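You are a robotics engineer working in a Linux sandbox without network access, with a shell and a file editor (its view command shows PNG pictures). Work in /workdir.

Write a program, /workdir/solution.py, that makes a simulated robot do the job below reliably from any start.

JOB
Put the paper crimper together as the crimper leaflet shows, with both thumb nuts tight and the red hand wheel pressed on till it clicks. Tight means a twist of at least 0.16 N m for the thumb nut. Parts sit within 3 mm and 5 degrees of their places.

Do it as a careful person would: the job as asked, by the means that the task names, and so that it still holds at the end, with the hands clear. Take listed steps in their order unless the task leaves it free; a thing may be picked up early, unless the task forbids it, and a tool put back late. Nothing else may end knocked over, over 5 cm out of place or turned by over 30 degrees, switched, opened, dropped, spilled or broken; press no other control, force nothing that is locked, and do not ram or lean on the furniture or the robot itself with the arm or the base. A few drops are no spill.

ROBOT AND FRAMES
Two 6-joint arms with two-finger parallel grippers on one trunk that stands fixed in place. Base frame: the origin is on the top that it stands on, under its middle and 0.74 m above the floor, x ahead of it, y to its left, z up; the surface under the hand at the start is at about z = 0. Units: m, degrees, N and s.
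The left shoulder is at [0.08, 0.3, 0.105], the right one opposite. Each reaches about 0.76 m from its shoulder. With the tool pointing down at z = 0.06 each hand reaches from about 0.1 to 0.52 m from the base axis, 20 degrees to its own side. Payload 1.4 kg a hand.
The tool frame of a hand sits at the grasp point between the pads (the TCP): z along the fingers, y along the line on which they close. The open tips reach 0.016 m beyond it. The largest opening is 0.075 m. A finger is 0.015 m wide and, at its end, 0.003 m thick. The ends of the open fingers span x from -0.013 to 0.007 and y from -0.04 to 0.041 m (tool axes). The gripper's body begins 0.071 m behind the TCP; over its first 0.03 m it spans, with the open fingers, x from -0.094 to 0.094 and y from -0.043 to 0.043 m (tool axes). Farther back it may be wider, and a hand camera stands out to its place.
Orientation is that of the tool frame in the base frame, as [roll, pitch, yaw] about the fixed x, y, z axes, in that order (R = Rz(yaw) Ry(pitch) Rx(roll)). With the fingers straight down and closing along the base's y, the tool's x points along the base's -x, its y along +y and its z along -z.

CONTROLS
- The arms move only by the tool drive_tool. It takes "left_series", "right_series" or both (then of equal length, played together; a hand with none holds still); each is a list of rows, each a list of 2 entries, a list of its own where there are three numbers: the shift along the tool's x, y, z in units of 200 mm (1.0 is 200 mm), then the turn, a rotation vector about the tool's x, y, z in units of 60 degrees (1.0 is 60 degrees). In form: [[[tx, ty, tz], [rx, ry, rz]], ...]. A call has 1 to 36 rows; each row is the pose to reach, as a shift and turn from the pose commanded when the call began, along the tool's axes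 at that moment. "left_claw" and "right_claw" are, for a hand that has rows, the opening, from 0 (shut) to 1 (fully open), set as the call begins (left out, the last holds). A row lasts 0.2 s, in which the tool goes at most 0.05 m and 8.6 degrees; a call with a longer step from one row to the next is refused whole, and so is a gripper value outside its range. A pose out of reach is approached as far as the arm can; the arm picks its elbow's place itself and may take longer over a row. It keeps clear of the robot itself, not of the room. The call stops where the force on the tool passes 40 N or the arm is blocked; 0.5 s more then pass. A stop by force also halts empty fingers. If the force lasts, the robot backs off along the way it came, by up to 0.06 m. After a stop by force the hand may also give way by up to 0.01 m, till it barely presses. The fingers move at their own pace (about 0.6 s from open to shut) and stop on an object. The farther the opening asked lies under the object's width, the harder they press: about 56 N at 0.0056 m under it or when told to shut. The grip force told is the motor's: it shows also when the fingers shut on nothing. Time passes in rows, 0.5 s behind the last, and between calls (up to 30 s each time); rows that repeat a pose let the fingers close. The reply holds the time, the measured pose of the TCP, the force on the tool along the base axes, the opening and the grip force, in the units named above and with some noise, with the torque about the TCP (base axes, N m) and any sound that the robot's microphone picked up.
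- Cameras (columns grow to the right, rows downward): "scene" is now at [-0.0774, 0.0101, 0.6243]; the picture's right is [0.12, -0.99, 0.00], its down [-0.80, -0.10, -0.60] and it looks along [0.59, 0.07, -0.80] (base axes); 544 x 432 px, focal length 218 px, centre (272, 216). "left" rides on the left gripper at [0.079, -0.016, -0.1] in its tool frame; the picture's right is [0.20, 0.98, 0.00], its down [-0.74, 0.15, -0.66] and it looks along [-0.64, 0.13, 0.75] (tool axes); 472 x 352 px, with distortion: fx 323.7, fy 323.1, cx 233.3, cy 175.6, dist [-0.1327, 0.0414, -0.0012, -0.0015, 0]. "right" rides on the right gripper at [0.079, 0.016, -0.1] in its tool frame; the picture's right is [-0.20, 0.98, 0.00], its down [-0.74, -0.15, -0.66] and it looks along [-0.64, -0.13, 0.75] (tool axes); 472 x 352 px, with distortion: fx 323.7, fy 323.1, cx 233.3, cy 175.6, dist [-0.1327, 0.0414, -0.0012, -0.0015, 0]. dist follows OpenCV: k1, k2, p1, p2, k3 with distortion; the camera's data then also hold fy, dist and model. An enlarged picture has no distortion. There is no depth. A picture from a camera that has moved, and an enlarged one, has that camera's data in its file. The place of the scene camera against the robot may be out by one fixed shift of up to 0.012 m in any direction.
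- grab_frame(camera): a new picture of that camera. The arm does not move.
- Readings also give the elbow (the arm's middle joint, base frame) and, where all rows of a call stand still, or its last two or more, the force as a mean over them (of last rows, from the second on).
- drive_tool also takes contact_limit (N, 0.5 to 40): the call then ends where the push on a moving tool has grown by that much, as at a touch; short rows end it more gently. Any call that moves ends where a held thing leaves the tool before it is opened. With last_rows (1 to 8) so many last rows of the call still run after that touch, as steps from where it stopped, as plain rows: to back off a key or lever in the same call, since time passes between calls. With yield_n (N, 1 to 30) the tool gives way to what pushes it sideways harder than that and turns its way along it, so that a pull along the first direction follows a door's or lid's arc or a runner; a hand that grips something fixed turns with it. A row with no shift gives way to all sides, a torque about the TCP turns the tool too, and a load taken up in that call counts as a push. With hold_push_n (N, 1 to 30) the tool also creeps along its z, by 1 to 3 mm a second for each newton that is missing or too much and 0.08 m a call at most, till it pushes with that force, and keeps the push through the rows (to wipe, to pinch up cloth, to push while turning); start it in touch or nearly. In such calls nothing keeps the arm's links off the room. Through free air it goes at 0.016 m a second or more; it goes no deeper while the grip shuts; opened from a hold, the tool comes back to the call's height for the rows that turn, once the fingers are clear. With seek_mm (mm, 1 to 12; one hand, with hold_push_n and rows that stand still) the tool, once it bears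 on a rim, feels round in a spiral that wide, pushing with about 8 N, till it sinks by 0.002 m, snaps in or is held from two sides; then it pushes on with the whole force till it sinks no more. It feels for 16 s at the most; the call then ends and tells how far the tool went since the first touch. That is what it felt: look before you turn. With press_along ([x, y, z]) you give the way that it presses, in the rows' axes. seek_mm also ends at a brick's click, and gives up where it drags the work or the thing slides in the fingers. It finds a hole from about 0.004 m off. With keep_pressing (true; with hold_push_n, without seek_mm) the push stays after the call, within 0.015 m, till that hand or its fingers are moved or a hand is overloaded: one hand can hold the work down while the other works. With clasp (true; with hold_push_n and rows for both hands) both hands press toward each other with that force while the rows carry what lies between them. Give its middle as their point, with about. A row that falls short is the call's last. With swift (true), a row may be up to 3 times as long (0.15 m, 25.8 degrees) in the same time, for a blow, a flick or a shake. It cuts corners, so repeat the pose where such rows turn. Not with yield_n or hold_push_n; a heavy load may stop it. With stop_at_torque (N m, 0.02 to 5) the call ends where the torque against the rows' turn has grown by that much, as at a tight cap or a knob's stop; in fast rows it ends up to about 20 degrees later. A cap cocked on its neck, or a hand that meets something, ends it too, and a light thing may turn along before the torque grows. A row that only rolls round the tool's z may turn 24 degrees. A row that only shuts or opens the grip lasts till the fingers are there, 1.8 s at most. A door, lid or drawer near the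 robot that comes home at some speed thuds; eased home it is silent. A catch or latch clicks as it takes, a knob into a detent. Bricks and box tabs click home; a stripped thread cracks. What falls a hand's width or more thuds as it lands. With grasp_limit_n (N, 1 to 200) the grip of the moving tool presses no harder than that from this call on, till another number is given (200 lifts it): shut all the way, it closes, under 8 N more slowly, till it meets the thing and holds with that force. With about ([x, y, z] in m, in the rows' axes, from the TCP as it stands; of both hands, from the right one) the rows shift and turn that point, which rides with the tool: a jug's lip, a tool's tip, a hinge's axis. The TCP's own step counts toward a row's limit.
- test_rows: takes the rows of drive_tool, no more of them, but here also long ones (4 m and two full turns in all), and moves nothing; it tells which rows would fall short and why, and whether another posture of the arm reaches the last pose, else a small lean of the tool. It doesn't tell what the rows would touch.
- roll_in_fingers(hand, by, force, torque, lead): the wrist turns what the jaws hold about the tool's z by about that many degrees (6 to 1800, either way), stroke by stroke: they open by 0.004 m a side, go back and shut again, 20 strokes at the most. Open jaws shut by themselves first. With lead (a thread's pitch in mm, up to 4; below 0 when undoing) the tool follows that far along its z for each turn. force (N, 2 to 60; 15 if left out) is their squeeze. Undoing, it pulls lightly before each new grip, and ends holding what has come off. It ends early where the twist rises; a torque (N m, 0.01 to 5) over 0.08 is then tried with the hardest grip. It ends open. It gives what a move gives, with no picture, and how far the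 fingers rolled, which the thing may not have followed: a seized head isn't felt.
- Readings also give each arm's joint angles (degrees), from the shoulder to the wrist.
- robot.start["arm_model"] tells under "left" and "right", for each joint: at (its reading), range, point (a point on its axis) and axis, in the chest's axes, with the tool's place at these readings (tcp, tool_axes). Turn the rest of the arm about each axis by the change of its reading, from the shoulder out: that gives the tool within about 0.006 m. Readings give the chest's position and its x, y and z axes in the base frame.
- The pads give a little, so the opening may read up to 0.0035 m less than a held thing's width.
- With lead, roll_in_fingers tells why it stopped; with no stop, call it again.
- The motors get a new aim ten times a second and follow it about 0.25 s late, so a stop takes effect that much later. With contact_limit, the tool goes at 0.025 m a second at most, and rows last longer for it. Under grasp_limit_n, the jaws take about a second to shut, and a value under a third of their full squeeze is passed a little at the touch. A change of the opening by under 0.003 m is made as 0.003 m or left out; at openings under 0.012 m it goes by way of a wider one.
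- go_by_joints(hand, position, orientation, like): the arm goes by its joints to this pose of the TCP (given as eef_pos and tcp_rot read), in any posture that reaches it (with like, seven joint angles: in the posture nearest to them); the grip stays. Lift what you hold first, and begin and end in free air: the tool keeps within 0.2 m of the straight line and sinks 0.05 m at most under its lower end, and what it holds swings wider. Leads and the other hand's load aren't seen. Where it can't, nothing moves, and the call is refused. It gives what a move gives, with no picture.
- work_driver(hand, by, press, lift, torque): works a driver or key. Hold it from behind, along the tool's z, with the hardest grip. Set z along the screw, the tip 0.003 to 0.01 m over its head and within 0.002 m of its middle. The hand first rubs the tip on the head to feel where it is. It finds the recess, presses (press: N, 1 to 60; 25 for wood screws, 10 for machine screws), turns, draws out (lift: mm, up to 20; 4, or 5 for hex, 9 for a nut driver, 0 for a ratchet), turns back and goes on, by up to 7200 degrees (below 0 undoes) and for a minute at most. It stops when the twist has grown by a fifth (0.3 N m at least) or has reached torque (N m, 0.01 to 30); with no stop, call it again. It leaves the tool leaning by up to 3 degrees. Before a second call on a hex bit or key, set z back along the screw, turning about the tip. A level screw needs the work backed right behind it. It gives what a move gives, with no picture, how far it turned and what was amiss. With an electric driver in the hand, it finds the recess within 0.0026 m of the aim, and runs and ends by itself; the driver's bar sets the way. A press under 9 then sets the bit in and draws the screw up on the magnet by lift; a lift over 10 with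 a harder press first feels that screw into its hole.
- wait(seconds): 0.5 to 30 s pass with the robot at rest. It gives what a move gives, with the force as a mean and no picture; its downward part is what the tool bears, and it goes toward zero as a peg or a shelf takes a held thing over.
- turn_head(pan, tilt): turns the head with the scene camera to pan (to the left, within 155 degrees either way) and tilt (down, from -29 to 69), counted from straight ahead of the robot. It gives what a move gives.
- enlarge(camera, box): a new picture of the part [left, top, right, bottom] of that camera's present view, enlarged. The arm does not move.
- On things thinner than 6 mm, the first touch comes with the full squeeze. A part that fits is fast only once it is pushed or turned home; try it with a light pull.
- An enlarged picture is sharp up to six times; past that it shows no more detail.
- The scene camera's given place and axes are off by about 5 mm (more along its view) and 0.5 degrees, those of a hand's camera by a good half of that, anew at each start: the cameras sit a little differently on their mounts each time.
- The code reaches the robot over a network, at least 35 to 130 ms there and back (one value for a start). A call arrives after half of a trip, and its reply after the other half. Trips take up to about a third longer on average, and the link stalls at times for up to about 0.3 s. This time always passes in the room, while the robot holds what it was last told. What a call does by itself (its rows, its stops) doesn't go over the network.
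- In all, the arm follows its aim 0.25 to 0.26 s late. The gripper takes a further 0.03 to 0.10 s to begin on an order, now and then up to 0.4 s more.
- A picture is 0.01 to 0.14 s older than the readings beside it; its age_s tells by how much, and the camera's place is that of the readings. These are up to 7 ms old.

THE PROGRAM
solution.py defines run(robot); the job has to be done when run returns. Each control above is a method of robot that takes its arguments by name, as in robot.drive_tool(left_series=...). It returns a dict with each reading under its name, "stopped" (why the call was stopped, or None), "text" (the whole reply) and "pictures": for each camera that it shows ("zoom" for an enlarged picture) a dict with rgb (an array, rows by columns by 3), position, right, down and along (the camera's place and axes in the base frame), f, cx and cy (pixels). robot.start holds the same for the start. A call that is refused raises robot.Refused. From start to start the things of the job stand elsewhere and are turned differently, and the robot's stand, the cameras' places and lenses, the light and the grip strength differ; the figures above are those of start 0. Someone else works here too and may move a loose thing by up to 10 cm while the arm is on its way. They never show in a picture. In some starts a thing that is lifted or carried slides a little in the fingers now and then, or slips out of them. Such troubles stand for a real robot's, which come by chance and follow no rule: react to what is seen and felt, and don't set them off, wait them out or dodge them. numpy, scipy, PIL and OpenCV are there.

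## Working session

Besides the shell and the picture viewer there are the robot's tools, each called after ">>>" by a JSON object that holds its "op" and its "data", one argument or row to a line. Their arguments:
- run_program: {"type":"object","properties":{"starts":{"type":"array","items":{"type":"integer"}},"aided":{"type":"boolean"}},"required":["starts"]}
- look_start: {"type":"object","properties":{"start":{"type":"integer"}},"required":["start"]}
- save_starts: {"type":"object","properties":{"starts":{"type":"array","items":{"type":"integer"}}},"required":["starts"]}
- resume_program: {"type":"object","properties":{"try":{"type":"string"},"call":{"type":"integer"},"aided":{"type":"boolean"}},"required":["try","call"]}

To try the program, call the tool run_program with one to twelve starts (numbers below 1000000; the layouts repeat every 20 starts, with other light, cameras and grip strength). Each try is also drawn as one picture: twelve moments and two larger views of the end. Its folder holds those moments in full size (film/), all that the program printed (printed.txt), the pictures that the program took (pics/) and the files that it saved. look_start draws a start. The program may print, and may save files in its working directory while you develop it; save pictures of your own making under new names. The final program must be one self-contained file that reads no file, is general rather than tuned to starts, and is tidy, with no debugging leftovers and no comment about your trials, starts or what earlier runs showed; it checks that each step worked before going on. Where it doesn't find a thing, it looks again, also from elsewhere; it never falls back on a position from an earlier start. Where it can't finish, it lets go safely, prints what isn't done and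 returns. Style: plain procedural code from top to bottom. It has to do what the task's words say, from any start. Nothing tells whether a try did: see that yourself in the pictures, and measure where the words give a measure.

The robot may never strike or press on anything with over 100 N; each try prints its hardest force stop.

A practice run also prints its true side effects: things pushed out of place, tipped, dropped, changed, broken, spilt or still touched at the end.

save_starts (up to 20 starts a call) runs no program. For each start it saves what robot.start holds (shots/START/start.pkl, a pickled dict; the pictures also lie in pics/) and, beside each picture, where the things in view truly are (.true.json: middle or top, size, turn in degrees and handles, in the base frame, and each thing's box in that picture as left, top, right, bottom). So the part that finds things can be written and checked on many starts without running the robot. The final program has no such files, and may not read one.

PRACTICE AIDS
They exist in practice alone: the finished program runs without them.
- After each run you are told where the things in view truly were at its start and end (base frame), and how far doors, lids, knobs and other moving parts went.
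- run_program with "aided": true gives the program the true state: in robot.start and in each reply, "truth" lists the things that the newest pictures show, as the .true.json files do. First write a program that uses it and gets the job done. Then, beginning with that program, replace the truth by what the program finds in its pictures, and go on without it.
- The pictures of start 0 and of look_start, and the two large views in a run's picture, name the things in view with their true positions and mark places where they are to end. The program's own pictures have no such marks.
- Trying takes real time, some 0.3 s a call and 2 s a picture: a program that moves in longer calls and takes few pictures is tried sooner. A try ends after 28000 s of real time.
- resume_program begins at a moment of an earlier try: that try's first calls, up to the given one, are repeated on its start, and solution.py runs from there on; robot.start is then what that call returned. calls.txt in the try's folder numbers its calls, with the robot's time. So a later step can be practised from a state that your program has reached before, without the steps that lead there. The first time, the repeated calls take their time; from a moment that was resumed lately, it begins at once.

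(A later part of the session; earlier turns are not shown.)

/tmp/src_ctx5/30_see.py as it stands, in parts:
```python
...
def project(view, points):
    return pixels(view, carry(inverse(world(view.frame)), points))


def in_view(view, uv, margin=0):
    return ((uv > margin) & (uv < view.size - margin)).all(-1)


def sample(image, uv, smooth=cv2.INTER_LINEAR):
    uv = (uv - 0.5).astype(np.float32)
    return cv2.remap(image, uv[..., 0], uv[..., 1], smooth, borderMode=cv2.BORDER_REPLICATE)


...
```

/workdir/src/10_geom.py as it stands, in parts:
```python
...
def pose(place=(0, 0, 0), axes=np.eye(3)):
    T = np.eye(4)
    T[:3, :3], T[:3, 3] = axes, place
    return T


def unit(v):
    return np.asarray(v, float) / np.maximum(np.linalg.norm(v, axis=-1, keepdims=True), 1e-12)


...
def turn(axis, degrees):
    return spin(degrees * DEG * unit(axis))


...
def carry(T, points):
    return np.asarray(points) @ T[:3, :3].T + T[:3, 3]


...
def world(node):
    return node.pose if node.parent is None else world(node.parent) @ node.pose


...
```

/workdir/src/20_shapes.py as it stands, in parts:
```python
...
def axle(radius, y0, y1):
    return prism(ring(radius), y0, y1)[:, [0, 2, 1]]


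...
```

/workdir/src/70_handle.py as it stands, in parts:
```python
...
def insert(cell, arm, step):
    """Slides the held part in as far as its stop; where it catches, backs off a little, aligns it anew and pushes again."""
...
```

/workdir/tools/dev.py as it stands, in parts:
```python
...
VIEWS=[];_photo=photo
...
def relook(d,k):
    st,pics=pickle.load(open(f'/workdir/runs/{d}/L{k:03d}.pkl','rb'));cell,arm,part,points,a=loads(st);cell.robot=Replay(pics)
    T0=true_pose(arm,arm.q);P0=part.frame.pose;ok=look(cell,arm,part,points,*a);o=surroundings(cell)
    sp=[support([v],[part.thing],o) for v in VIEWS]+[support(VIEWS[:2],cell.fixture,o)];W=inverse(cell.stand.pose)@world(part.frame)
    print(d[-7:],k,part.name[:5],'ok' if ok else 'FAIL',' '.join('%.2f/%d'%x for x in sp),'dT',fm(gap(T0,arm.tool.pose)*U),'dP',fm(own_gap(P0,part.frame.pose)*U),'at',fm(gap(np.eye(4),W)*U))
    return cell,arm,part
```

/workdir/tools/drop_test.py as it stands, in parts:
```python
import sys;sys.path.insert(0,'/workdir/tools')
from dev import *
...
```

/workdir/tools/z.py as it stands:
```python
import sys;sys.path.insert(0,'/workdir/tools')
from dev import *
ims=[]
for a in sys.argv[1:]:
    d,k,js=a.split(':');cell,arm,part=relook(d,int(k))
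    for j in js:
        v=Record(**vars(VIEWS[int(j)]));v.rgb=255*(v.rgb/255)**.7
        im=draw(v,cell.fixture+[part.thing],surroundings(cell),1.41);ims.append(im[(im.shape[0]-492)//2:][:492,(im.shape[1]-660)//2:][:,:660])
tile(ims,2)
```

```bash
cd /workdir && for d in runs/032_start1; do echo $d; grep -E 'twist|>>>| L' $d/log.txt | grep -B28 '>>>.*nut' | cut -c1-150; done; grep -E 'twist|>>>| L' runs/032_start12/log.txt | grep -B18 '>>>.*right.*nut' | cut -c1-170; cat runs/032_start1/printed.txt | tail; sed -n '730,750p' runs/032_start1/calls.txt | cut -c1-200
```

```text
runs/032_start1
> twist c720 h-0.3 to 22 lag 0.4  M[0.08 -0.13 0.09] F[-2 2 1] w24.2 cpu0
> twist c721 h-0.3 to 10 lag 0.1  M[-0.20 0.07 0.02] F[-2 2 0] w24.2 cpu0
> twist c722 h-0.3 to -2 lag 0.3  M[0.15 -0.25 -0.03] F[-1 0 0] w24.2 cpu0
> twist c723 h-0.3 to -14 lag 0.2  M[0.00 -0.20 0.03] F[-1 0 0] w24.2 cpu0
> twist c724 h-0.3 to -26 lag 0.4  M[0.03 0.25 0.02] F[2 -2 0] w24.2 cpu0
> twist c725 h-0.3 to -38 lag 0.4  M[0.09 0.06 0.06] F[-1 0 -1] w24.2 cpu0
> twist c726 h-0.3 to -50 lag 0.5  M[0.10 0.24 0.05] F[2 -3 0] w24.2 cpu0
> twist c727 h-0.3 to -62 lag 0.4  M[0.04 0.29 0.04] F[-1 1 -1] w24.1 cpu0
> twist c728 h-0.3 to -74 lag 0.3  M[-0.07 -0.14 0.05] F[-1 0 0] w24.1 cpu0
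> twist c729 h0.0 to 70 lag 0.3  M[0.02 0.07 0.01] F[2 -2 0] w42.1 cpu0
> twist c730 h-0.3 to 58 lag 0.7  M[0.02 0.03 0.03] F[2 -4 1] w24.4 cpu0
> twist c731 h-0.3 to 46 lag 0.4  M[0.12 0.02 0.02] F[3 -2 1] w24.4 cpu0
> twist c732 h-0.3 to 34 lag 0.6  M[0.16 0.01 0.04] F[2 -3 1] w24.4 cpu0
> twist c733 h-0.3 to 22 lag 0.5  M[-0.04 -0.05 -0.07] F[1 -0 -0] w24.4 cpu0
> twist c734 h-0.3 to 10 lag 0.3  M[-0.09 -0.09 0.06] F[2 -2 2] w24.4 cpu0
> twist c735 h-0.3 to -2 lag 0.3  M[0.00 -0.07 0.05] F[0 -0 -0] w24.4 cpu0
> twist c736 h-0.3 to -14 lag 0.8  M[0.06 -0.17 0.04] F[1 -0 1] w24.4 cpu0
> twist c737 h-0.3 to -26 lag 0.7  M[0.10 0.04 0.09] F[-1 0 1] w24.4 cpu0
> twist c738 h-0.3 to -38 lag 1.3  M[0.07 -0.09 0.17] F[-0 -0 -0] w24.4 cpu0
> twist c739 h-0.3 to -50 lag 1.7  M[0.07 -0.03 0.25] F[1 -2 -0] w24.4 cpu0
> twist c740 h-0.3 to -62 lag 1.3  M[-0.02 0.08 0.15] F[-1 0 -0] w24.7 cpu0
> twist c741 h-0.3 to -74 lag 1.6  M[0.06 -0.13 0.24] F[-2 1 -0] w24.1 cpu0
> twist c742 h0.0 to 70 lag 0.1  M[-0.03 0.02 -0.04] F[0 -0 -0] w42.1 cpu0
> twist c743 h-0.3 to 58 lag 1.6  M[-0.10 -0.05 0.16] F[-0 1 -0] w24.7 cpu0
> twist c744 h-0.3 to 46 lag 1.6  M[-0.02 -0.07 0.17] F[-0 -1 0] w24.2 cpu0
> twist c745 h0.0 to 48 lag 0.3  M[0.01 -0.02 0.01] F[-3 4 -4] w42.1 cpu0
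 L99 c748 thumb ok sup 0.97/109 0.95/109 1.00/110 0.90/115 dT [0.2 0.0 0.2 -0.1 -0.0 0.0] dP [-0.5 -0.4 -0.3 -0.4 0.5 0.1] at [16.2 54.9 116.7 -0.3 0.
 L100 c753 thumb ok sup 0.95/108 0.96/108 0.99/110 0.88/107 dT [0.3 0.3 0.1 -0.0 -0.0 0.0] dP [-0.8 -0.7 0.0 -0.7 0.6 0.1] at [15.9 54.8 117.0 -0.6 0.
>>> left thumb nut True c753 real 421
--
> twist c836 h1.2 to -84 lag 0.4  M[-0.10 0.17 0.05] F[3 2 -1] w24.3 cpu0
> twist c837 h1.1 to 70 lag 0.2  M[0.02 0.06 -0.01] F[-2 -0 -2] w42.3 cpu0
> twist c838 h0.8 to -84 lag 0.1  M[-0.09 0.04 0.01] F[1 2 0] w24.2 cpu0
> twist c839 h0.6 to 70 lag 0.0  M[-0.02 -0.01 -0.11] F[-2 -1 -2] w42.3 cpu0
 L111 c842 thumb ok sup 0.92/108 0.95/108 0.96/8 0.87/334 dT [0.4 -0.5 0.1 0.0 0.0 -0.2] dP [0.1 0.4 0.2 0.4 0.0 0.2] at [-17.3 -54.7 117.8 0.4 0.2 60
> twist c843 h0.5 to -84 lag 0.3  M[-0.06 0.08 0.00] F[0 -1 0] w24.3 cpu0
> twist c844 h0.4 to 70 lag 0.2  M[0.00 0.01 -0.05] F[-2 -1 -1] w42.3 cpu0
> twist c845 h0.1 to -84 lag 0.1  M[0.15 -0.07 0.01] F[2 2 2] w24.4 cpu0
> twist c846 h0.0 to 70 lag 0.3  M[0.03 0.01 -0.04] F[0 -0 0] w42.4 cpu0
> twist c847 h-0.3 to 58 lag 0.5  M[-0.08 0.08 0.03] F[1 2 -0] w24.6 cpu0
> twist c848 h-0.3 to 46 lag 0.1  M[-0.03 0.05 0.02] F[2 1 1] w24.6 cpu0
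> twist c849 h-0.3 to 34 lag 0.1  M[0.18 -0.19 0.11] F[0 0 0] w24.6 cpu0
> twist c850 h-0.3 to 22 lag 0.0  M[0.00 0.13 0.01] F[1 0 0] w24.4 cpu0
> twist c851 h-0.3 to 10 lag 0.1  M[0.08 0.16 -0.05] F[-0 -1 -0] w24.4 cpu0
> twist c852 h-0.3 to -2 lag -0.2  M[0.13 0.00 -0.01] F[-0 -1 0] w24.4 cpu0
> twist c853 h-0.3 to -14 lag 0.1  M[0.03 0.02 -0.02] F[1 -0 1] w24.4 cpu0
> twist c854 h-0.3 to -26 lag 0.3  M[0.02 0.11 0.04] F[-1 -1 0] w24.4 cpu0
> twist c855 h-0.3 to -38 lag 0.5  M[-0.15 -0.03 0.00] F[-1 0 0] w24.4 cpu0
> twist c856 h-0.3 to -50 lag 0.9  M[-0.04 0.01 0.15] F[-1 -2 0] w24.3 cpu0
> twist c857 h-0.3 to -62 lag 1.3  M[0.13 0.06 0.20] F[2 2 2] w24.2 cpu0
> twist c858 h-0.3 to -74 lag 1.7  M[-0.22 0.06 0.22] F[1 -1 -0] w24.1 cpu0
> twist c859 h0.0 to 70 lag -0.1  M[-0.02 -0.05 -0.05] F[-2 -1 -2] w42.1 cpu0
> twist c860 h-0.3 to 58 lag 1.0  M[0.03 -0.03 0.12] F[-1 0 0] w24.6 cpu0
> twist c861 h-0.3 to 46 lag 1.8  M[-0.04 -0.17 0.26] F[-0 -0 -0] w24.1 cpu0
> twist c862 h-0.3 to 34 lag 2.5  M[-0.20 0.02 0.34] F[2 2 1] w24.3 cpu0
> twist c863 h0.0 to 36 lag 0.0  M[0.01 -0.10 -0.01] F[-2 -1 -2] w42.3 cpu0
 L112 c866 thumb ok sup 0.99/108 0.98/108 0.00/0 0.80/262 dT [-0.7 -0.3 -0.2 -0.1 0.1 0.1] dP [-1.5 -0.6 0.1 0.1 0.4 -0.1] at [-17.2 -56.6 117.1 -0.2 
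 L113 c871 thumb ok sup 0.88/108 0.93/108 0.94/46 0.78/302 dT [-0.3 -0.2 -0.1 -0.0 0.1 -0.0] dP [0.1 0.2 -1.1 0.3 -0.1 0.0] at [-17.1 -54.8 115.9 0.4 
>>> right thumb nut True c871 real 445
> twist c811 h1.3 to 90 lag 0.1  M[0.01 -0.01 -0.02] F[1 1 -0] w42.2 cpu0
> twist c812 h1.0 to -84 lag 1.1  M[-0.15 0.22 0.10] F[-1 -1 -0] w24.1 cpu0
> twist c813 h0.8 to 90 lag 0.3  M[-0.01 0.02 -0.03] F[1 2 1] w42.2 cpu0
> twist c814 h0.5 to -84 lag 1.1  M[-0.12 0.10 0.08] F[0 1 -0] w24.5 cpu0
> twist c815 h0.3 to 90 lag 0.2  M[0.00 -0.01 -0.02] F[-1 1 -1] w41.5 cpu0
 L98 c818 thumb ok sup 0.96/108 0.99/108 0.00/0 0.87/339 dT [0.5 -0.3 0.6 0.1 0.0 -0.2] dP [-0.4 -1.4 1.3 -0.3 0.0 0.2] at [-16.3 -56.2 118.5 -0.3 -0.1 45.2]
> twist c819 h1.2 to -84 lag 0.9  M[-0.27 0.20 0.05] F[1 2 -1] w24.8 cpu0
> twist c820 h1.1 to 90 lag -0.0  M[-0.02 -0.03 -0.09] F[-1 -1 -1] w41.8 cpu0
> twist c821 h0.8 to -84 lag 0.9  M[0.20 -0.06 0.05] F[-0 -0 -1] w24.1 cpu0
> twist c822 h0.6 to 90 lag 0.1  M[0.01 0.02 -0.02] F[2 3 2] w42.2 cpu0
> twist c823 h0.3 to -84 lag 1.2 STOP M[-0.02 -0.02 -0.02] F[0 0 -1] w0.0 cpu0
> twist c824 h0.1 to 90 lag -0.9  M[-0.02 -0.01 -0.07] F[-1 1 -1] w42.5 cpu0
 L99 c827 thumb ok sup 0.99/108 0.98/108 0.00/0 0.87/340 dT [0.0 -0.0 0.3 0.1 0.1 -0.1] dP [-0.6 -1.7 0.7 -0.4 0.2 0.1] at [-16.1 -56.6 117.8 -0.4 -0.0 45.2]
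> twist c828 h0.5 to 77 lag 3.0  M[0.03 -0.24 0.41] F[-0 -0 0] w24.1 cpu0
> twist c829 h0.5 to 65 lag 2.7  M[-0.02 0.18 0.43] F[1 1 1] w24.8 cpu0
> twist c830 h0.7 to 68 lag -0.0  M[0.00 -0.06 0.05] F[-1 -1 -1] w41.8 cpu0
 L100 c833 thumb ok sup 0.95/108 0.97/108 0.00/0 0.86/279 dT [-0.3 -0.5 0.2 -0.1 0.0 -0.1] dP [-0.8 -1.1 -0.3 -0.3 -0.0 -0.0] at [-16.7 -56.4 117.4 -0.2 -0.1 45.0]
 L101 c838 thumb ok sup 0.88/108 0.90/108 0.95/67 0.75/303 dT [0.2 -0.5 -0.0 -0.1 -0.0 -0.1] dP [-0.1 0.5 -0.9 0.1 0.2 -0.0] at [-17.4 -54.8 116.1 0.0 0.2 45.0]
>>> right thumb nut True c838 real 501
>>> hand wheel False c998 real 764
Not done: hand wheel.
730 953.8 s drive_tool
731 955.8 s drive_tool
732 958.0 s drive_tool
733 960.1 s drive_tool
734 962.1 s drive_tool
735 964.2 s drive_tool
736 966.2 s drive_tool
737 968.3 s drive_tool
738 970.4 s drive_tool
739 972.4 s drive_tool
740 974.5 s drive_tool
741 976.5 s drive_tool
742 980.2 s drive_tool
743 983.5 s drive_tool
744 985.5 s drive_tool
745 987.8 s drive_tool
746 988.0 s enlarge
747 988.2 s enlarge
748 988.4 s enlarge
749 990.0 s drive_tool
750 992.2 s drive_tool
```

```bash
cd /workdir && grep -E '^ L.*hand|choose.*wheel|search.*wheel' runs/032_start1/log.txt | cut -c1-190 | head -24; grep -lE '^ L.*hand' runs/*/log.txt; ls runs/*/L*.pkl | cut -d/ -f2 | uniq -c
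```

```text
> search c16 hand wheel True [98 185 31 -0 0 -0] cpu1
> choose c875 hand wheel direct right c4.9 w39 90/50>90/50 op 16 16 from [97 185 31 0 -0 -0] cpu1
 L114 c882 hand  ok sup 1.00/140 1.00/131 0.97/54 0.95/89 dT [0.9 -0.8 -0.8 -0.1 -0.1 -0.0] dP [1.3 0.8 -2.2 0.8 -8.9 0.2] at [98.5 186.2 28.7 0.8 -9.0 0.1]
> choose c888 hand wheel stage[-11 200 30 0 -0 -90] left c8.0 w39 -90/14>-0/15 op 16 16 from [98 186 29 14 1 -179] cpu72
 L115 c893 hand  ok sup 0.96/166 0.99/167 0.90/49 0.95/200 dT [-1.0 -1.5 -0.3 -0.2 0.1 -0.2] dP [-0.3 -0.1 -0.4 1.3 -0.1 -0.2] at [99.1 186.2 28.3 -13.9 0.8 179.2]
> choose c898 hand wheel direct right c5.3 w39 89/49>90/50 op 16 16 from [98 187 28 -1 -9 -0] cpu1
 L116 c903 hand  ok sup 1.00/139 1.00/134 0.99/49 0.95/84 dT [0.0 -0.1 -1.1 -0.1 -0.0 0.0] dP [-0.1 -0.3 0.3 1.3 -0.2 0.1] at [98.5 186.1 28.5 0.7 -9.1 0.1]
> choose c908 hand wheel stage[-11 200 30 0 -0 -90] left c8.0 w39 -90/14>-0/15 op 16 16 from [99 186 29 14 1 -179] cpu75
 L117 c913 hand  ok sup 0.97/166 0.98/168 0.90/50 0.93/198 dT [-0.2 -0.7 -0.2 -0.1 -0.0 -0.1] dP [0.0 -0.2 -0.1 1.2 -0.2 -0.2] at [98.9 186.0 28.4 -13.9 0.8 179.2]
> choose c918 hand wheel direct right c5.3 w39 89/50>90/50 op 16 16 from [98 186 28 -0 -9 -0] cpu1
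 L118 c924 hand  ok sup 1.00/139 1.00/135 1.00/50 0.94/84 dT [0.5 -0.6 -1.1 -0.1 0.0 -0.0] dP [0.1 -0.0 0.1 1.2 -0.2 0.3] at [98.6 186.3 28.5 0.7 -9.1 0.2]
> choose c929 hand wheel stage[-11 200 30 0 -0 -90] left c8.0 w39 -90/14>-0/15 op 16 16 from [99 186 29 14 1 -179] cpu73
 L119 c934 hand  ok sup 0.96/166 0.99/167 0.85/54 0.95/199 dT [-0.2 -0.8 -0.2 -0.1 0.0 -0.1] dP [0.1 -0.0 -0.2 1.2 -0.1 -0.1] at [98.8 186.1 28.3 -14.1 0.8 179.4]
> choose c939 hand wheel direct right c5.3 w39 90/49>90/50 op 16 16 from [98 186 28 -1 -9 0] cpu1
 L120 c945 hand  ok sup 1.00/139 1.00/136 0.98/46 0.95/85 dT [0.4 -0.4 -0.9 -0.1 0.0 -0.0] dP [0.0 -0.1 0.3 1.2 -0.1 0.1] at [98.4 186.3 28.5 0.7 -9.1 0.2]
> choose c950 hand wheel stage[-11 200 30 0 -0 -90] left c8.0 w39 -90/14>-0/15 op 16 16 from [98 186 29 14 1 -179] cpu77
 L121 c955 hand  ok sup 0.97/164 0.99/166 0.90/51 0.97/199 dT [-0.3 -1.0 -0.0 -0.1 0.0 -0.2] dP [-0.0 -0.1 -0.4 1.2 -0.2 -0.2] at [98.8 186.2 28.2 -14.0 0.8 179.4]
> choose c960 hand wheel direct right c5.3 w39 90/49>90/50 op 16 16 from [98 186 28 -1 -9 -0] cpu1
 L122 c966 hand  ok sup 1.00/139 1.00/136 0.98/48 0.94/84 dT [0.4 -0.5 -0.8 -0.1 -0.0 -0.0] dP [0.1 0.0 0.3 1.2 -0.2 0.2] at [98.5 186.4 28.5 0.7 -9.1 0.2]
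> choose c971 hand wheel stage[-11 200 30 0 -0 -90] left c8.0 w39 -90/14>-0/15 op 16 16 from [98 186 29 14 1 -179] cpu74
 L123 c976 hand  ok sup 0.97/165 0.99/166 0.86/53 0.96/199 dT [-0.1 -0.8 -0.0 -0.1 -0.0 -0.1] dP [0.1 0.1 -0.2 1.3 -0.2 -0.2] at [98.8 186.2 28.3 -14.0 0.9 179.3]
> choose c981 hand wheel direct right c5.3 w39 89/49>90/50 op 16 16 from [98 186 28 -1 -9 -0] cpu1
 L124 c987 hand  ok sup 1.00/139 1.00/136 1.00/48 0.95/85 dT [0.4 -0.5 -0.6 -0.1 -0.0 -0.0] dP [0.0 0.1 0.2 1.2 -0.2 0.2] at [98.6 186.4 28.5 0.6 -9.1 0.1]
> choose c992 hand wheel stage[-11 200 30 0 -0 -90] left c8.0 w39 -90/14>-0/15 op 16 16 from [99 186 28 14 1 -179] cpu75
runs/032_start1/log.txt
runs/032_start12/log.txt
     33 012_start16
     44 012_start18
     42 013_start12
     47 013_start16
     45 013_start18
     15 014_start18
     12 021_start18
      5 024_start18
    139 025_start0
     99 025_start12
    100 026_start0
    185 026_start1
     32 026_start12
    194 026_start4
      1 028_start0
      1 029_start0
      4 031_start1
      3 031_start12
    125 032_start1
    113 032_start12
```

```bash
cd /workdir && export OMP_NUM_THREADS=1 OPENBLAS_NUM_THREADS=1 && python3 tools/z.py 032_start1:114:1 032_start1:115:1 032_start12:102:1 032_start12:103:1 2>&1 | cut -c1-150
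```

```text
_start1 114 hand  ok 1.00/140 1.00/131 0.96/54 0.94/89 dT [0.9 -0.8 -0.8 -0.1 -0.1 -0.0] dP [1.3 0.8 -2.2 0.8 -8.9 0.2] at [98.5 186.2 28.7 0.8 -8.9 0
_start1 115 hand  ok 0.96/166 0.99/166 0.90/49 0.95/200 dT [-1.0 -1.5 -0.3 -0.2 0.1 -0.2] dP [-0.2 -0.1 -0.4 1.3 0.0 -0.2] at [99.2 186.1 28.3 -14.1 0
start12 102 hand  ok 1.00/134 1.00/127 1.00/56 0.96/89 dT [-0.7 -0.7 -1.2 -0.2 0.1 0.1] dP [1.2 0.8 -1.7 0.6 -9.0 0.1] at [97.3 187.5 28.4 0.7 -9.0 0.
start12 103 hand  ok 0.99/164 1.00/166 0.86/59 0.97/211 dT [-0.3 -1.2 -0.4 -0.1 0.0 -0.1] dP [0.4 0.2 -0.1 1.2 -0.0 0.1] at [97.3 187.3 28.3 14.1 -0.7
```

View /workdir/view/a.png

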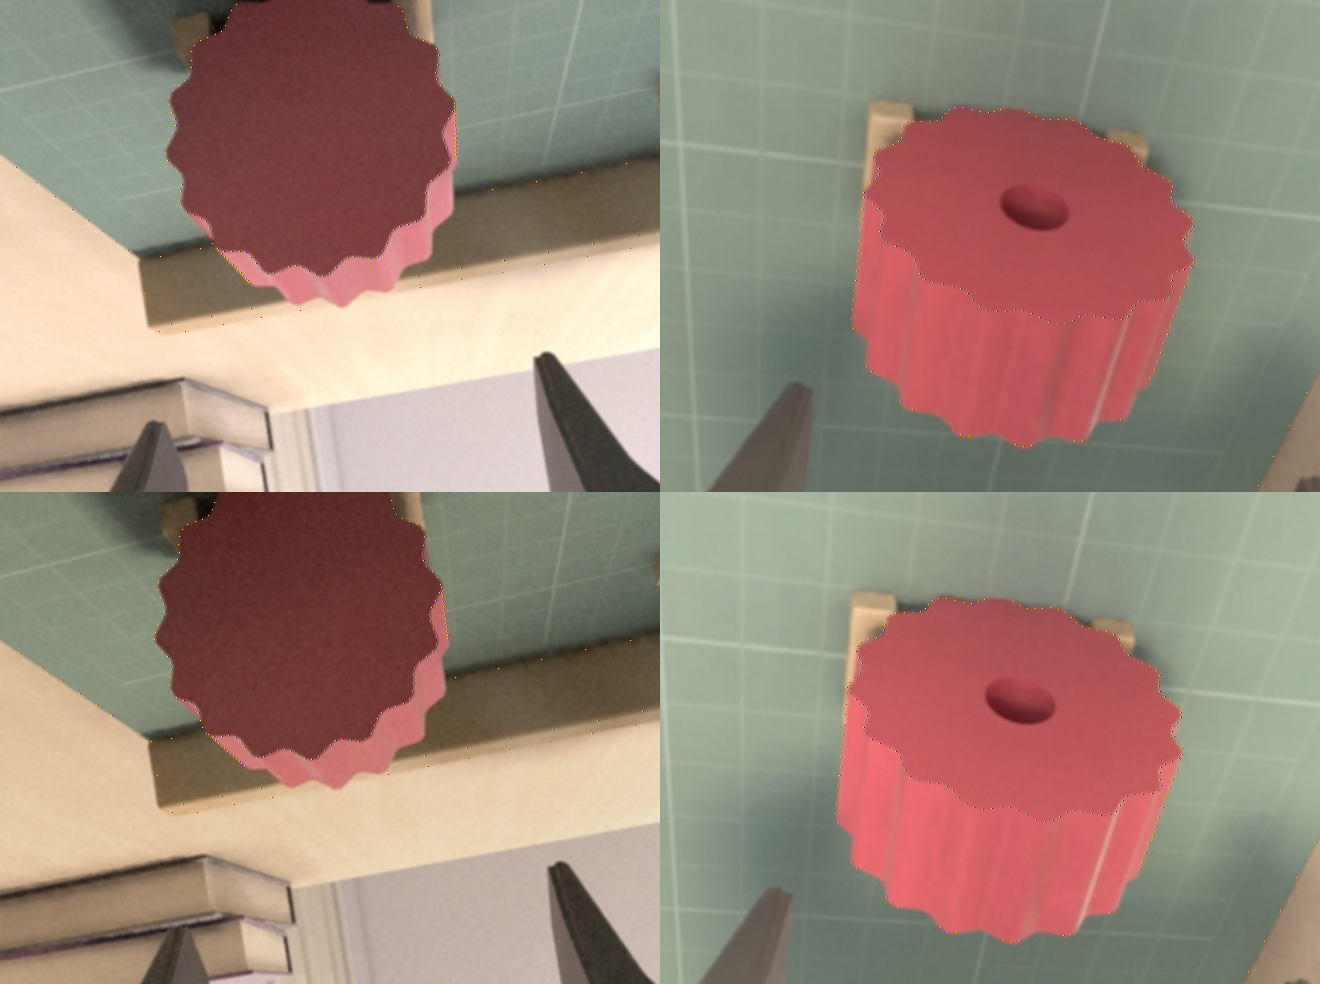

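```bash
cd /workdir && export OMP_NUM_THREADS=1 OPENBLAS_NUM_THREADS=1 && cat > /tmp/bore.py <<'E'
import sys;sys.path.insert(0,'/workdir/tools')
from dev import *
import contextlib,io
for d,ks in (('032_start1',(114,115,116,117)),('032_start12',(102,103,104,105)),('024_start18',(1,2)),('021_start18',(1,2,3,4,5))):
  for k in ks:
    try:
        with contextlib.redirect_stdout(io.StringIO()): cell,arm,part=relook(d,k)
    except Exception as e: print(d,k,repr(e)[:80]);continue
    o=''
    for v in VIEWS:
        T=world(part.frame);facing=T[:3,1]@unit(world(v.frame)[:3,3]-T[:3,3])
        toward=[T,T@pose(axes=turn(Z,180))][0 if facing>0 else 1]
        pts=np.array([carry(toward,axle(r,10,10)[:32]) for r in (1.5,3,6,8)])
        L=sample(v.chroma[...,2],project(v,pts));m=np.median(L[2:]);dev=np.abs(L-m).mean(1)
        o+=' | f%.2f up%+.0f vis%d disc %.3f ring %.3f'%(facing,toward[1,1],in_view(v,project(v,pts)).all(),dev[:2].mean(),dev[2:].mean())
    print(d[-7:],k,o)
E
python3 /tmp/bore.py
```

```text
_start1 114  | f-0.92 up-1 vis1 disc 0.028 ring 0.046 | f-0.92 up-1 vis1 disc 0.027 ring 0.046 | f-0.21 up-1 vis1 disc 0.011 ring 0.022
_start1 115  | f-0.62 up+1 vis1 disc 0.549 ring 0.028 | f-0.62 up+1 vis1 disc 0.491 ring 0.030 | f0.23 up-1 vis1 disc 0.007 ring 0.033
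_start1 116  | f-0.93 up-1 vis1 disc 0.029 ring 0.049 | f-0.93 up-1 vis1 disc 0.029 ring 0.049 | f-0.21 up-1 vis1 disc 0.069 ring 0.131
_start1 117  | f-0.63 up+1 vis1 disc 0.524 ring 0.026 | f-0.63 up+1 vis1 disc 0.491 ring 0.028 | f0.23 up-1 vis1 disc 0.012 ring 0.035
start12 102  | f-0.92 up-1 vis1 disc 0.033 ring 0.059 | f-0.92 up-1 vis1 disc 0.037 ring 0.066 | f-0.24 up-1 vis1 disc 0.017 ring 0.033
start12 103  | f-0.64 up+1 vis1 disc 0.572 ring 0.025 | f-0.64 up+1 vis1 disc 0.524 ring 0.030 | f0.25 up-1 vis1 disc 0.009 ring 0.023
start12 104  | f-0.93 up-1 vis1 disc 0.034 ring 0.054 | f-0.93 up-1 vis1 disc 0.031 ring 0.059 | f-0.24 up-1 vis1 disc 0.115 ring 0.180
start12 105  | f-0.64 up+1 vis1 disc 0.587 ring 0.027 | f-0.64 up+1 vis1 disc 0.528 ring 0.031 | f0.25 up-1 vis1 disc 0.022 ring 0.040
024_start18 1 FileNotFoundError(2, 'No such file or directory')
024_start18 2 FileNotFoundError(2, 'No such file or directory')
021_start18 1 FileNotFoundError(2, 'No such file or directory')
021_start18 2 FileNotFoundError(2, 'No such file or directory')
021_start18 3 FileNotFoundError(2, 'No such file or directory')
021_start18 4 FileNotFoundError(2, 'No such file or directory')
021_start18 5 FileNotFoundError(2, 'No such file or directory')
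```

```bash
cd /workdir && awk '/kept s2/,/kept s4/' runs/032_start12/log.txt | grep -vE '^   [nsb] ' | cut -c1-230 | head -90
```

```text
== kept s2 at call 148
> choose c153 left pressure block direct right c13.7 w46 -173/-35>90/55 op 16 16 from [-121 -114 7 73 -64 -64] cpu2
   t 154 right hand would fall short: row 18, 19, 20, 21, 22, 23 (row 18: joint 6 at its end (1 is at the shoulder); short by 0.008 m and 127.0 degrees; another posture of the arm reaches the last pose)
   t 155 right hand would fall short: row 18, 19, 20, 21, 22, 23, 24, 25 (row 18: joint 6 at its end (1 is at the shoulder); short by 0.008 m and 127.0 degrees; another posture of the arm reaches the last pose
   t 156 right hand would fall short: row 18, 19, 20, 21, 22, 23, 24, 25, 26, 27 (row 18: joint 6 at its end (1 is at the shoulder); short by 0.008 m and 126.0 degrees; another posture of the arm reaches the l
   t 157 right hand would fall short: row 18, 19, 20, 21, 22, 23, 24, 25, 26, 27, 28, 29 (row 18: joint 6 at its end (1 is at the shoulder); short by 0.008 m and 126.0 degrees; another posture of the arm reach
   t 158 right hand would fall short: row 20, 21, 22, 23, 24, 25, 26, 27, 28, 29, 30, 31, 32, 33 (row 20: joint 6 at its end (1 is at the shoulder); short by 0.008 m and 126.0 degrees; another posture of the a
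   t 159 right hand would fall short: row 12, 13, 14, 15, 16, 17, 18, 19 (row 12: joint 4 at its end (1 is at the shoulder); short by 0.028 m and 268.0 degrees; another posture of the arm reaches the last pose
   t 160 right hand would fall short: row 12, 13, 14, 15, 16, 17, 18, 19, 20, 21 (row 12: joint 4 at its end (1 is at the shoulder); short by 0.041 m and 317.0 degrees; another posture of the arm reaches the l
> travel FAILED right [-131 -115 58 -169 -11 -53]
> take c160 False cpu2
> free_hand c160 None cpu0
> choose c162 left pressure block direct left c14.1 w46 -173/-35>-90/55 op 16 16 from [-121 -114 7 73 -64 -64] cpu2
   t 163 left hand would fall short: row 20, 21, 22, 23, 24, 25, 26, 27, 28, 29, 30 (row 20: joint 4 at its end (1 is at the shoulder); short by 0.03 m and 339.0 degrees; another posture of the arm reaches the
   t 164 left hand would fall short: row 22 (row 22: joint 4 at its end (1 is at the shoulder); short by 0.03 m and 345.0 degrees; another posture of the arm reaches the last pose)
   t 165 left hand would fall short: row 14, 15, 16 (row 14: joint 4 at its end (1 is at the shoulder); short by 0.039 m and 347.0 degrees; another posture of the arm reaches the last pose)
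   t 166 left hand would fall short: row 15, 16, 17, 18 (row 15: joint 4 at its end (1 is at the shoulder); short by 0.051 m and 347.0 degrees; another posture of the arm reaches the last pose)
> travel FAILED left [-131 -115 58 -169 -11 -53]
> take c166 False cpu2
> free_hand c166 None cpu0
> choose c168 left pressure block stage[-11 200 31 14 4 30] left c10.4 w46 -175/-20>-60/56 op 16 16 from [-133 36 7 72 -66 -66] cpu20
   t 169 left hand would fall short: row 16, 17, 18, 19 (row 16: joint 6 at its end (1 is at the shoulder); short by 0.011 m and 138.0 degrees; another posture of the arm reaches the last pose)
   t 170 left hand would fall short: row 16, 17, 18, 19, 20, 21 (row 16: joint 6 at its end (1 is at the shoulder); short by 0.011 m and 137.0 degrees; another posture of the arm reaches the last pose)
   t 171 left hand would fall short: row 16, 17, 18, 19, 20, 21, 22, 23 (row 16: joint 6 at its end (1 is at the shoulder); short by 0.011 m and 137.0 degrees; another posture of the arm reaches the last pose)
   t 172 left hand would fall short: row 16, 17, 18, 19, 20, 21, 22, 23, 24, 25 (row 16: joint 6 at its end (1 is at the shoulder); short by 0.011 m and 137.0 degrees; another posture of the arm reaches the la
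   t 173 left hand would fall short: row 17, 18, 19, 20, 21, 22, 23, 24, 25, 26, 27, 28 (row 17: joint 6 at its end (1 is at the shoulder); short by 0.011 m and 137.0 degrees; another posture of the arm reache
   t 174 left hand would fall short: row 19, 20, 21, 22, 23, 24, 25, 26, 27, 28, 29, 30, 31, 32 (row 19: joint 4 at its end (1 is at the shoulder); short by 0.02 m and 286.0 degrees; another posture of the arm
   t 175 left hand would fall short: row 12, 13, 14, 15, 16, 17, 18, 19, 20 (row 12: joint 4 at its end (1 is at the shoulder); short by 0.05 m and 314.0 degrees; another posture of the arm reaches the last po
> travel FAILED left [-139 35 60 -176 -7 -31]
> take c175 False cpu2
> free_hand c175 None cpu0
> choose c177 left pressure block stage[-11 200 31 14 4 30] left c11.0 w46 -173/-20>-60/56 op 16 16 from [-121 -114 7 73 -64 -64] cpu28
   t 178 left hand would fall short: row 20, 21, 22, 23, 24, 25, 26, 27, 28, 29, 30 (row 20: joint 4 at its end (1 is at the shoulder); short by 0.028 m and 325.0 degrees; another posture of the arm reaches th
   t 179 left hand would fall short: row 23, 24, 25, 26, 27, 28, 29, 30, 31, 32, 33, 34, 35 (row 23: joint 4 at its end (1 is at the shoulder); short by 0.027 m and 337.0 degrees; another posture of the arm re
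   t 180 left hand would fall short: row 14, 15, 16, 17 (row 14: joint 4 at its end (1 is at the shoulder); short by 0.057 m and 341.0 degrees; another posture of the arm reaches the last pose)
   t 181 left hand would fall short: row 15, 16, 17 (row 15: joint 4 at its end (1 is at the shoulder); short by 0.061 m and 340.0 degrees; another posture of the arm reaches the last pose)
> travel FAILED left [-128 -114 59 -176 -12 -31]
> take c181 False cpu2
> free_hand c181 None cpu0
> choose c183 left pressure block stage[-11 200 31 14 0 0] left c11.1 w46 7/45>90/-31 op 16 16 from [-121 -114 7 73 -64 -64] cpu34
 L17 c190 press ok sup 0.99/228 0.99/228 0.00/0 0.69/755 dT [2.5 -0.4 0.3 -0.2 -0.1 0.1] dP [-0.0 -0.7 -0.3 0.3 -0.4 0.3] at [-121.4 -113.6 6.5 72.6 -64.3 -63.7]
 L18 c194 press ok sup 1.00/146 1.00/146 0.00/0 0.64/584 dT [-0.3 -0.4 0.3 0.1 -0.0 -0.1] dP [-0.2 0.1 0.1 0.1 0.3 -0.4] at [-121.9 -113.1 6.5 73.0 -64.1 -63.8]
 L19 c198 press ok sup 0.99/146 1.00/146 0.00/0 0.64/530 dT [-1.5 -1.3 0.2 -0.1 -0.0 -0.2] dP [0.8 0.2 1.3 -0.8 0.9 -0.1] at [-123.6 -113.3 6.7 72.7 -63.0 -63.6]
> take c199 True cpu3
 L20 c206 press ok sup 1.00/130 1.00/130 0.86/168 0.99/50 dT [-1.0 -3.0 0.5 0.3 0.0 0.0] dP [0.0 -0.8 -0.7 -1.1 -0.0 -0.2] at [-10.8 199.7 66.9 14.0 1.0 -0.1]
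 L21 c210 press ok sup 1.00/130 1.00/130 0.88/169 1.00/41 dT [-0.2 -0.1 -0.3 0.1 -0.0 0.0] dP [-0.0 -0.1 -0.0 -1.6 -0.0 0.1] at [-9.7 199.7 41.0 12.4 0.6 -0.1]
 L22 c214 press ok sup 1.00/130 1.00/130 0.88/165 1.00/39 dT [-0.1 -0.3 -0.3 0.1 -0.0 -0.0] dP [-0.0 -0.1 0.0 -1.0 -0.0 -0.0] at [-10.1 201.6 34.3 13.4 -0.3 0.0]
 L23 c220 press FAIL sup 0.10/146 0.08/146 0.16/177 0.99/51 dT [0.0 0.0 0.0 0.0 0.0 0.0] dP [0.0 0.0 0.0 0.0 0.0 0.0] at [-10.5 200.8 31.5 13.6 0.2 -0.1]
> locate_hand c221 False cpu0
> search c223 pressure block True [-11 180 17 90 -0 -0] cpu1
 L24 c226 press ok sup 1.00/124 0.97/124 0.97/173 0.99/51 dT [-0.2 0.2 -0.4 0.1 0.1 0.1] dP [-0.1 1.2 -0.3 0.1 0.1 -0.1] at [-10.9 179.7 17.9 90.2 -0.2 -0.4]
> lay_down c226 True cpu5
> free_hand c226 None cpu0
> choose c230 left pressure block stage[-131 120 7 69 -69 -69] left c19.4 w46 5/15>-0/15 op 16 16 from [-133 36 7 72 -66 -66] cpu58
 L25 c237 press ok sup 0.98/230 0.98/230 0.98/130 0.75/411 dT [0.2 0.4 0.1 0.0 0.1 0.1] dP [-0.1 -1.1 -0.5 0.3 -0.0 -0.1] at [-132.6 36.4 6.2 71.7 -66.0 -65.8]
 L26 c241 press ok sup 0.98/230 0.99/230 1.00/139 0.77/271 dT [0.5 0.0 -0.1 0.1 0.0 0.0] dP [0.0 0.2 0.2 0.0 -0.2 0.2] at [-132.9 36.2 6.4 71.5 -66.2 -65.8]
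 L27 c245 press ok sup 0.98/230 0.99/230 0.98/116 0.77/228 dT [0.0 -0.1 -0.3 0.0 0.0 -0.0] dP [-0.1 0.2 -0.0 -0.0 -0.1 0.0] at [-132.9 36.1 6.6 71.5 -66.2 -65.7]
> take c246 True cpu2
 L28 c252 press ok sup 0.99/201 1.00/201 0.94/74 0.68/178 dT [0.4 0.1 -0.0 -0.1 0.1 0.2] dP [-0.0 -0.1 -0.2 -0.3 -0.2 0.0] at [-132.6 119.0 46.5 68.6 -68.7 -69.0]
 L29 c256 press ok sup 1.00/201 1.00/209 0.95/68 0.68/119 dT [0.0 -0.3 -0.2 -0.1 0.0 -0.0] dP [0.0 0.2 0.3 0.1 0.1 -0.0] at [-132.2 121.3 17.9 69.6 -68.6 -69.3]
 L30 c260 press ok sup 1.00/202 1.00/216 0.95/68 0.66/121 dT [-0.0 -0.0 -0.2 0.0 -0.0 -0.0] dP [0.0 0.1 0.1 0.1 -0.0 0.1] at [-131.5 119.2 11.1 69.5 -69.0 -69.3]
 L31 c266 press ok sup 0.98/230 0.98/230 0.97/181 0.77/261 dT [0.1 0.3 -0.1 -0.0 0.0 0.1] dP [0.1 -0.3 -0.7 0.3 0.0 0.2] at [-132.3 120.2 6.6 69.7 -69.1 -68.9]
> lay_down c266 True cpu1
> free_hand c266 None cpu0
> choose c270 left pressure block direct left c14.2 w46 180/-30>-90/60 op 16 16 from [-131 120 7 70 -69 -69] cpu1
   t 271 left hand would fall short: row 17, 18, 19, 20, 21 (row 17: joint 6 at its end (1 is at the shoulder); short by 0.007 m and 126.0 degrees; another posture of the arm reaches the last pose)
   t 272 left hand would fall short: row 17, 18, 19, 20, 21, 22, 23 (row 17: joint 6 at its end (1 is at the shoulder); short by 0.007 m and 126.0 degrees; another posture of the arm reaches the last pose)
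   t 273 left hand would fall short: row 16, 17, 18, 19, 20, 21, 22, 23, 24 (row 16: joint 6 at its end (1 is at the shoulder); short by 0.008 m and 125.0 degrees; another posture of the arm reaches the last p
   t 274 left hand would fall short: row 16, 17, 18, 19, 20, 21, 22, 23, 24, 25, 26 (row 16: joint 6 at its end (1 is at the shoulder); short by 0.007 m and 125.0 degrees; another posture of the arm reaches th
   t 275 left hand would fall short: row 18, 19, 20, 21, 22, 23, 24, 25, 26, 27, 28, 29, 30 (row 18: joint 6 at its end (1 is at the shoulder); short by 0.007 m and 124.0 degrees; another posture of the arm re
   t 276 left hand would fall short: row 20, 21, 22, 23, 24, 25, 26, 27, 28, 29, 30, 31, 32, 33, 34 (row 20: joint 4 at its end (1 is at the shoulder); short by 0.015 m and 279.0 degrees; another posture of th
   t 277 left hand would fall short: row 12, 13, 14, 15, 16, 17, 18, 19, 20 (row 12: joint 4 at its end (1 is at the shoulder); short by 0.035 m and 317.0 degrees; another posture of the arm reaches the last p
> travel FAILED left [-140 120 58 -174 -0 -47]
> take c277 False cpu2
> free_hand c277 None cpu0
> choose c279 left pressure block direct right c15.5 w46 180/-30>90/60 op 16 16 from [-131 120 7 70 -69 -69] cpu1
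   t 280 right hand would fall short: row 20, 21, 22, 23, 24, 25, 26, 27, 28, 29, 30, 31 (row 20: joint 4 at its end (1 is at the shoulder); short by 0.034 m and 318.0 degrees; another posture of the arm reach
   t 281 right hand would fall short: row 22, 23, 24, 25, 26, 27, 28, 29, 30, 31, 32, 33, 34, 35 (row 22: joint 4 at its end (1 is at the shoulder); short by 0.036 m and 338.0 degrees; another posture of the a
   t 282 right hand would fall short: row 13 (row 13: joint 4 at its end (1 is at the shoulder); short by 0.067 m and 339.0 degrees; another posture of the arm reaches the last pose)
   t 283 right hand would fall short: row 15, 16, 17, 18, 19, 20, 21, 22, 23 (row 15: joint 4 at its end (1 is at the shoulder); short by 0.065 m and 346.0 degrees; another posture of the arm reaches the last 
> travel FAILED right [-140 120 58 -174 -0 -47]
> take c283 False cpu2
> free_hand c283 None cpu0
> choose c285 left pressure block stage[-131 120 21 8 15 120] left c10.1 w46 -0/40>-150/-36 op 16 16 from [-131 120 7 70 -69 -69] cpu38
 L32 c290 press ok sup 0.99/230 0.99/230 0.00/0 0.72/340 dT [-0.1 0.1 -0.5 -0.1 0.0 0.1] dP [-0.7 -0.1 -0.5 0.1 -0.0 -0.0] at [-131.2 120.9 6.5 69.7 -69.3 -69.0]
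 L33 c294 press ok sup 1.00/146 1.00/146 0.00/0 0.42/242 dT [-0.2 -0.7 -1.5 -0.3 -0.2 0.0] dP [0.5 -1.2 0.4 -0.0 0.4 0.1] at [-131.4 120.5 5.3 69.8 -69.1 -68.7]
 L34 c298 press ok sup 1.00/146 1.00/146 0.00/0 0.58/196 dT [0.6 1.5 0.2 0.2 -0.0 0.3] dP [-2.2 1.0 0.1 0.4 -1.0 0.1] at [-131.6 122.8 6.2 69.5 -70.2 -69.2]
> take c302 True cpu1
 L35 c309 press ok sup 0.99/133 0.99/134 0.00/0 0.99/260 dT [-1.6 -2.2 -0.6 -0.3 0.2 -0.1] dP [-0.0 0.0 -0.4 -0.9 0.2 0.7] at [-133.4 115.8 55.6 8.1 15.8 120.7]
 L36 c313 press ok sup 0.99/133 0.99/132 0.00/0 0.99/164 dT [-0.1 -1.4 0.1 -0.2 -0.0 -0.0] dP [-0.0 -0.0 -0.0 -0.2 0.0 0.1] at [-132.3 117.3 29.8 8.5 15.7 119.6]
```

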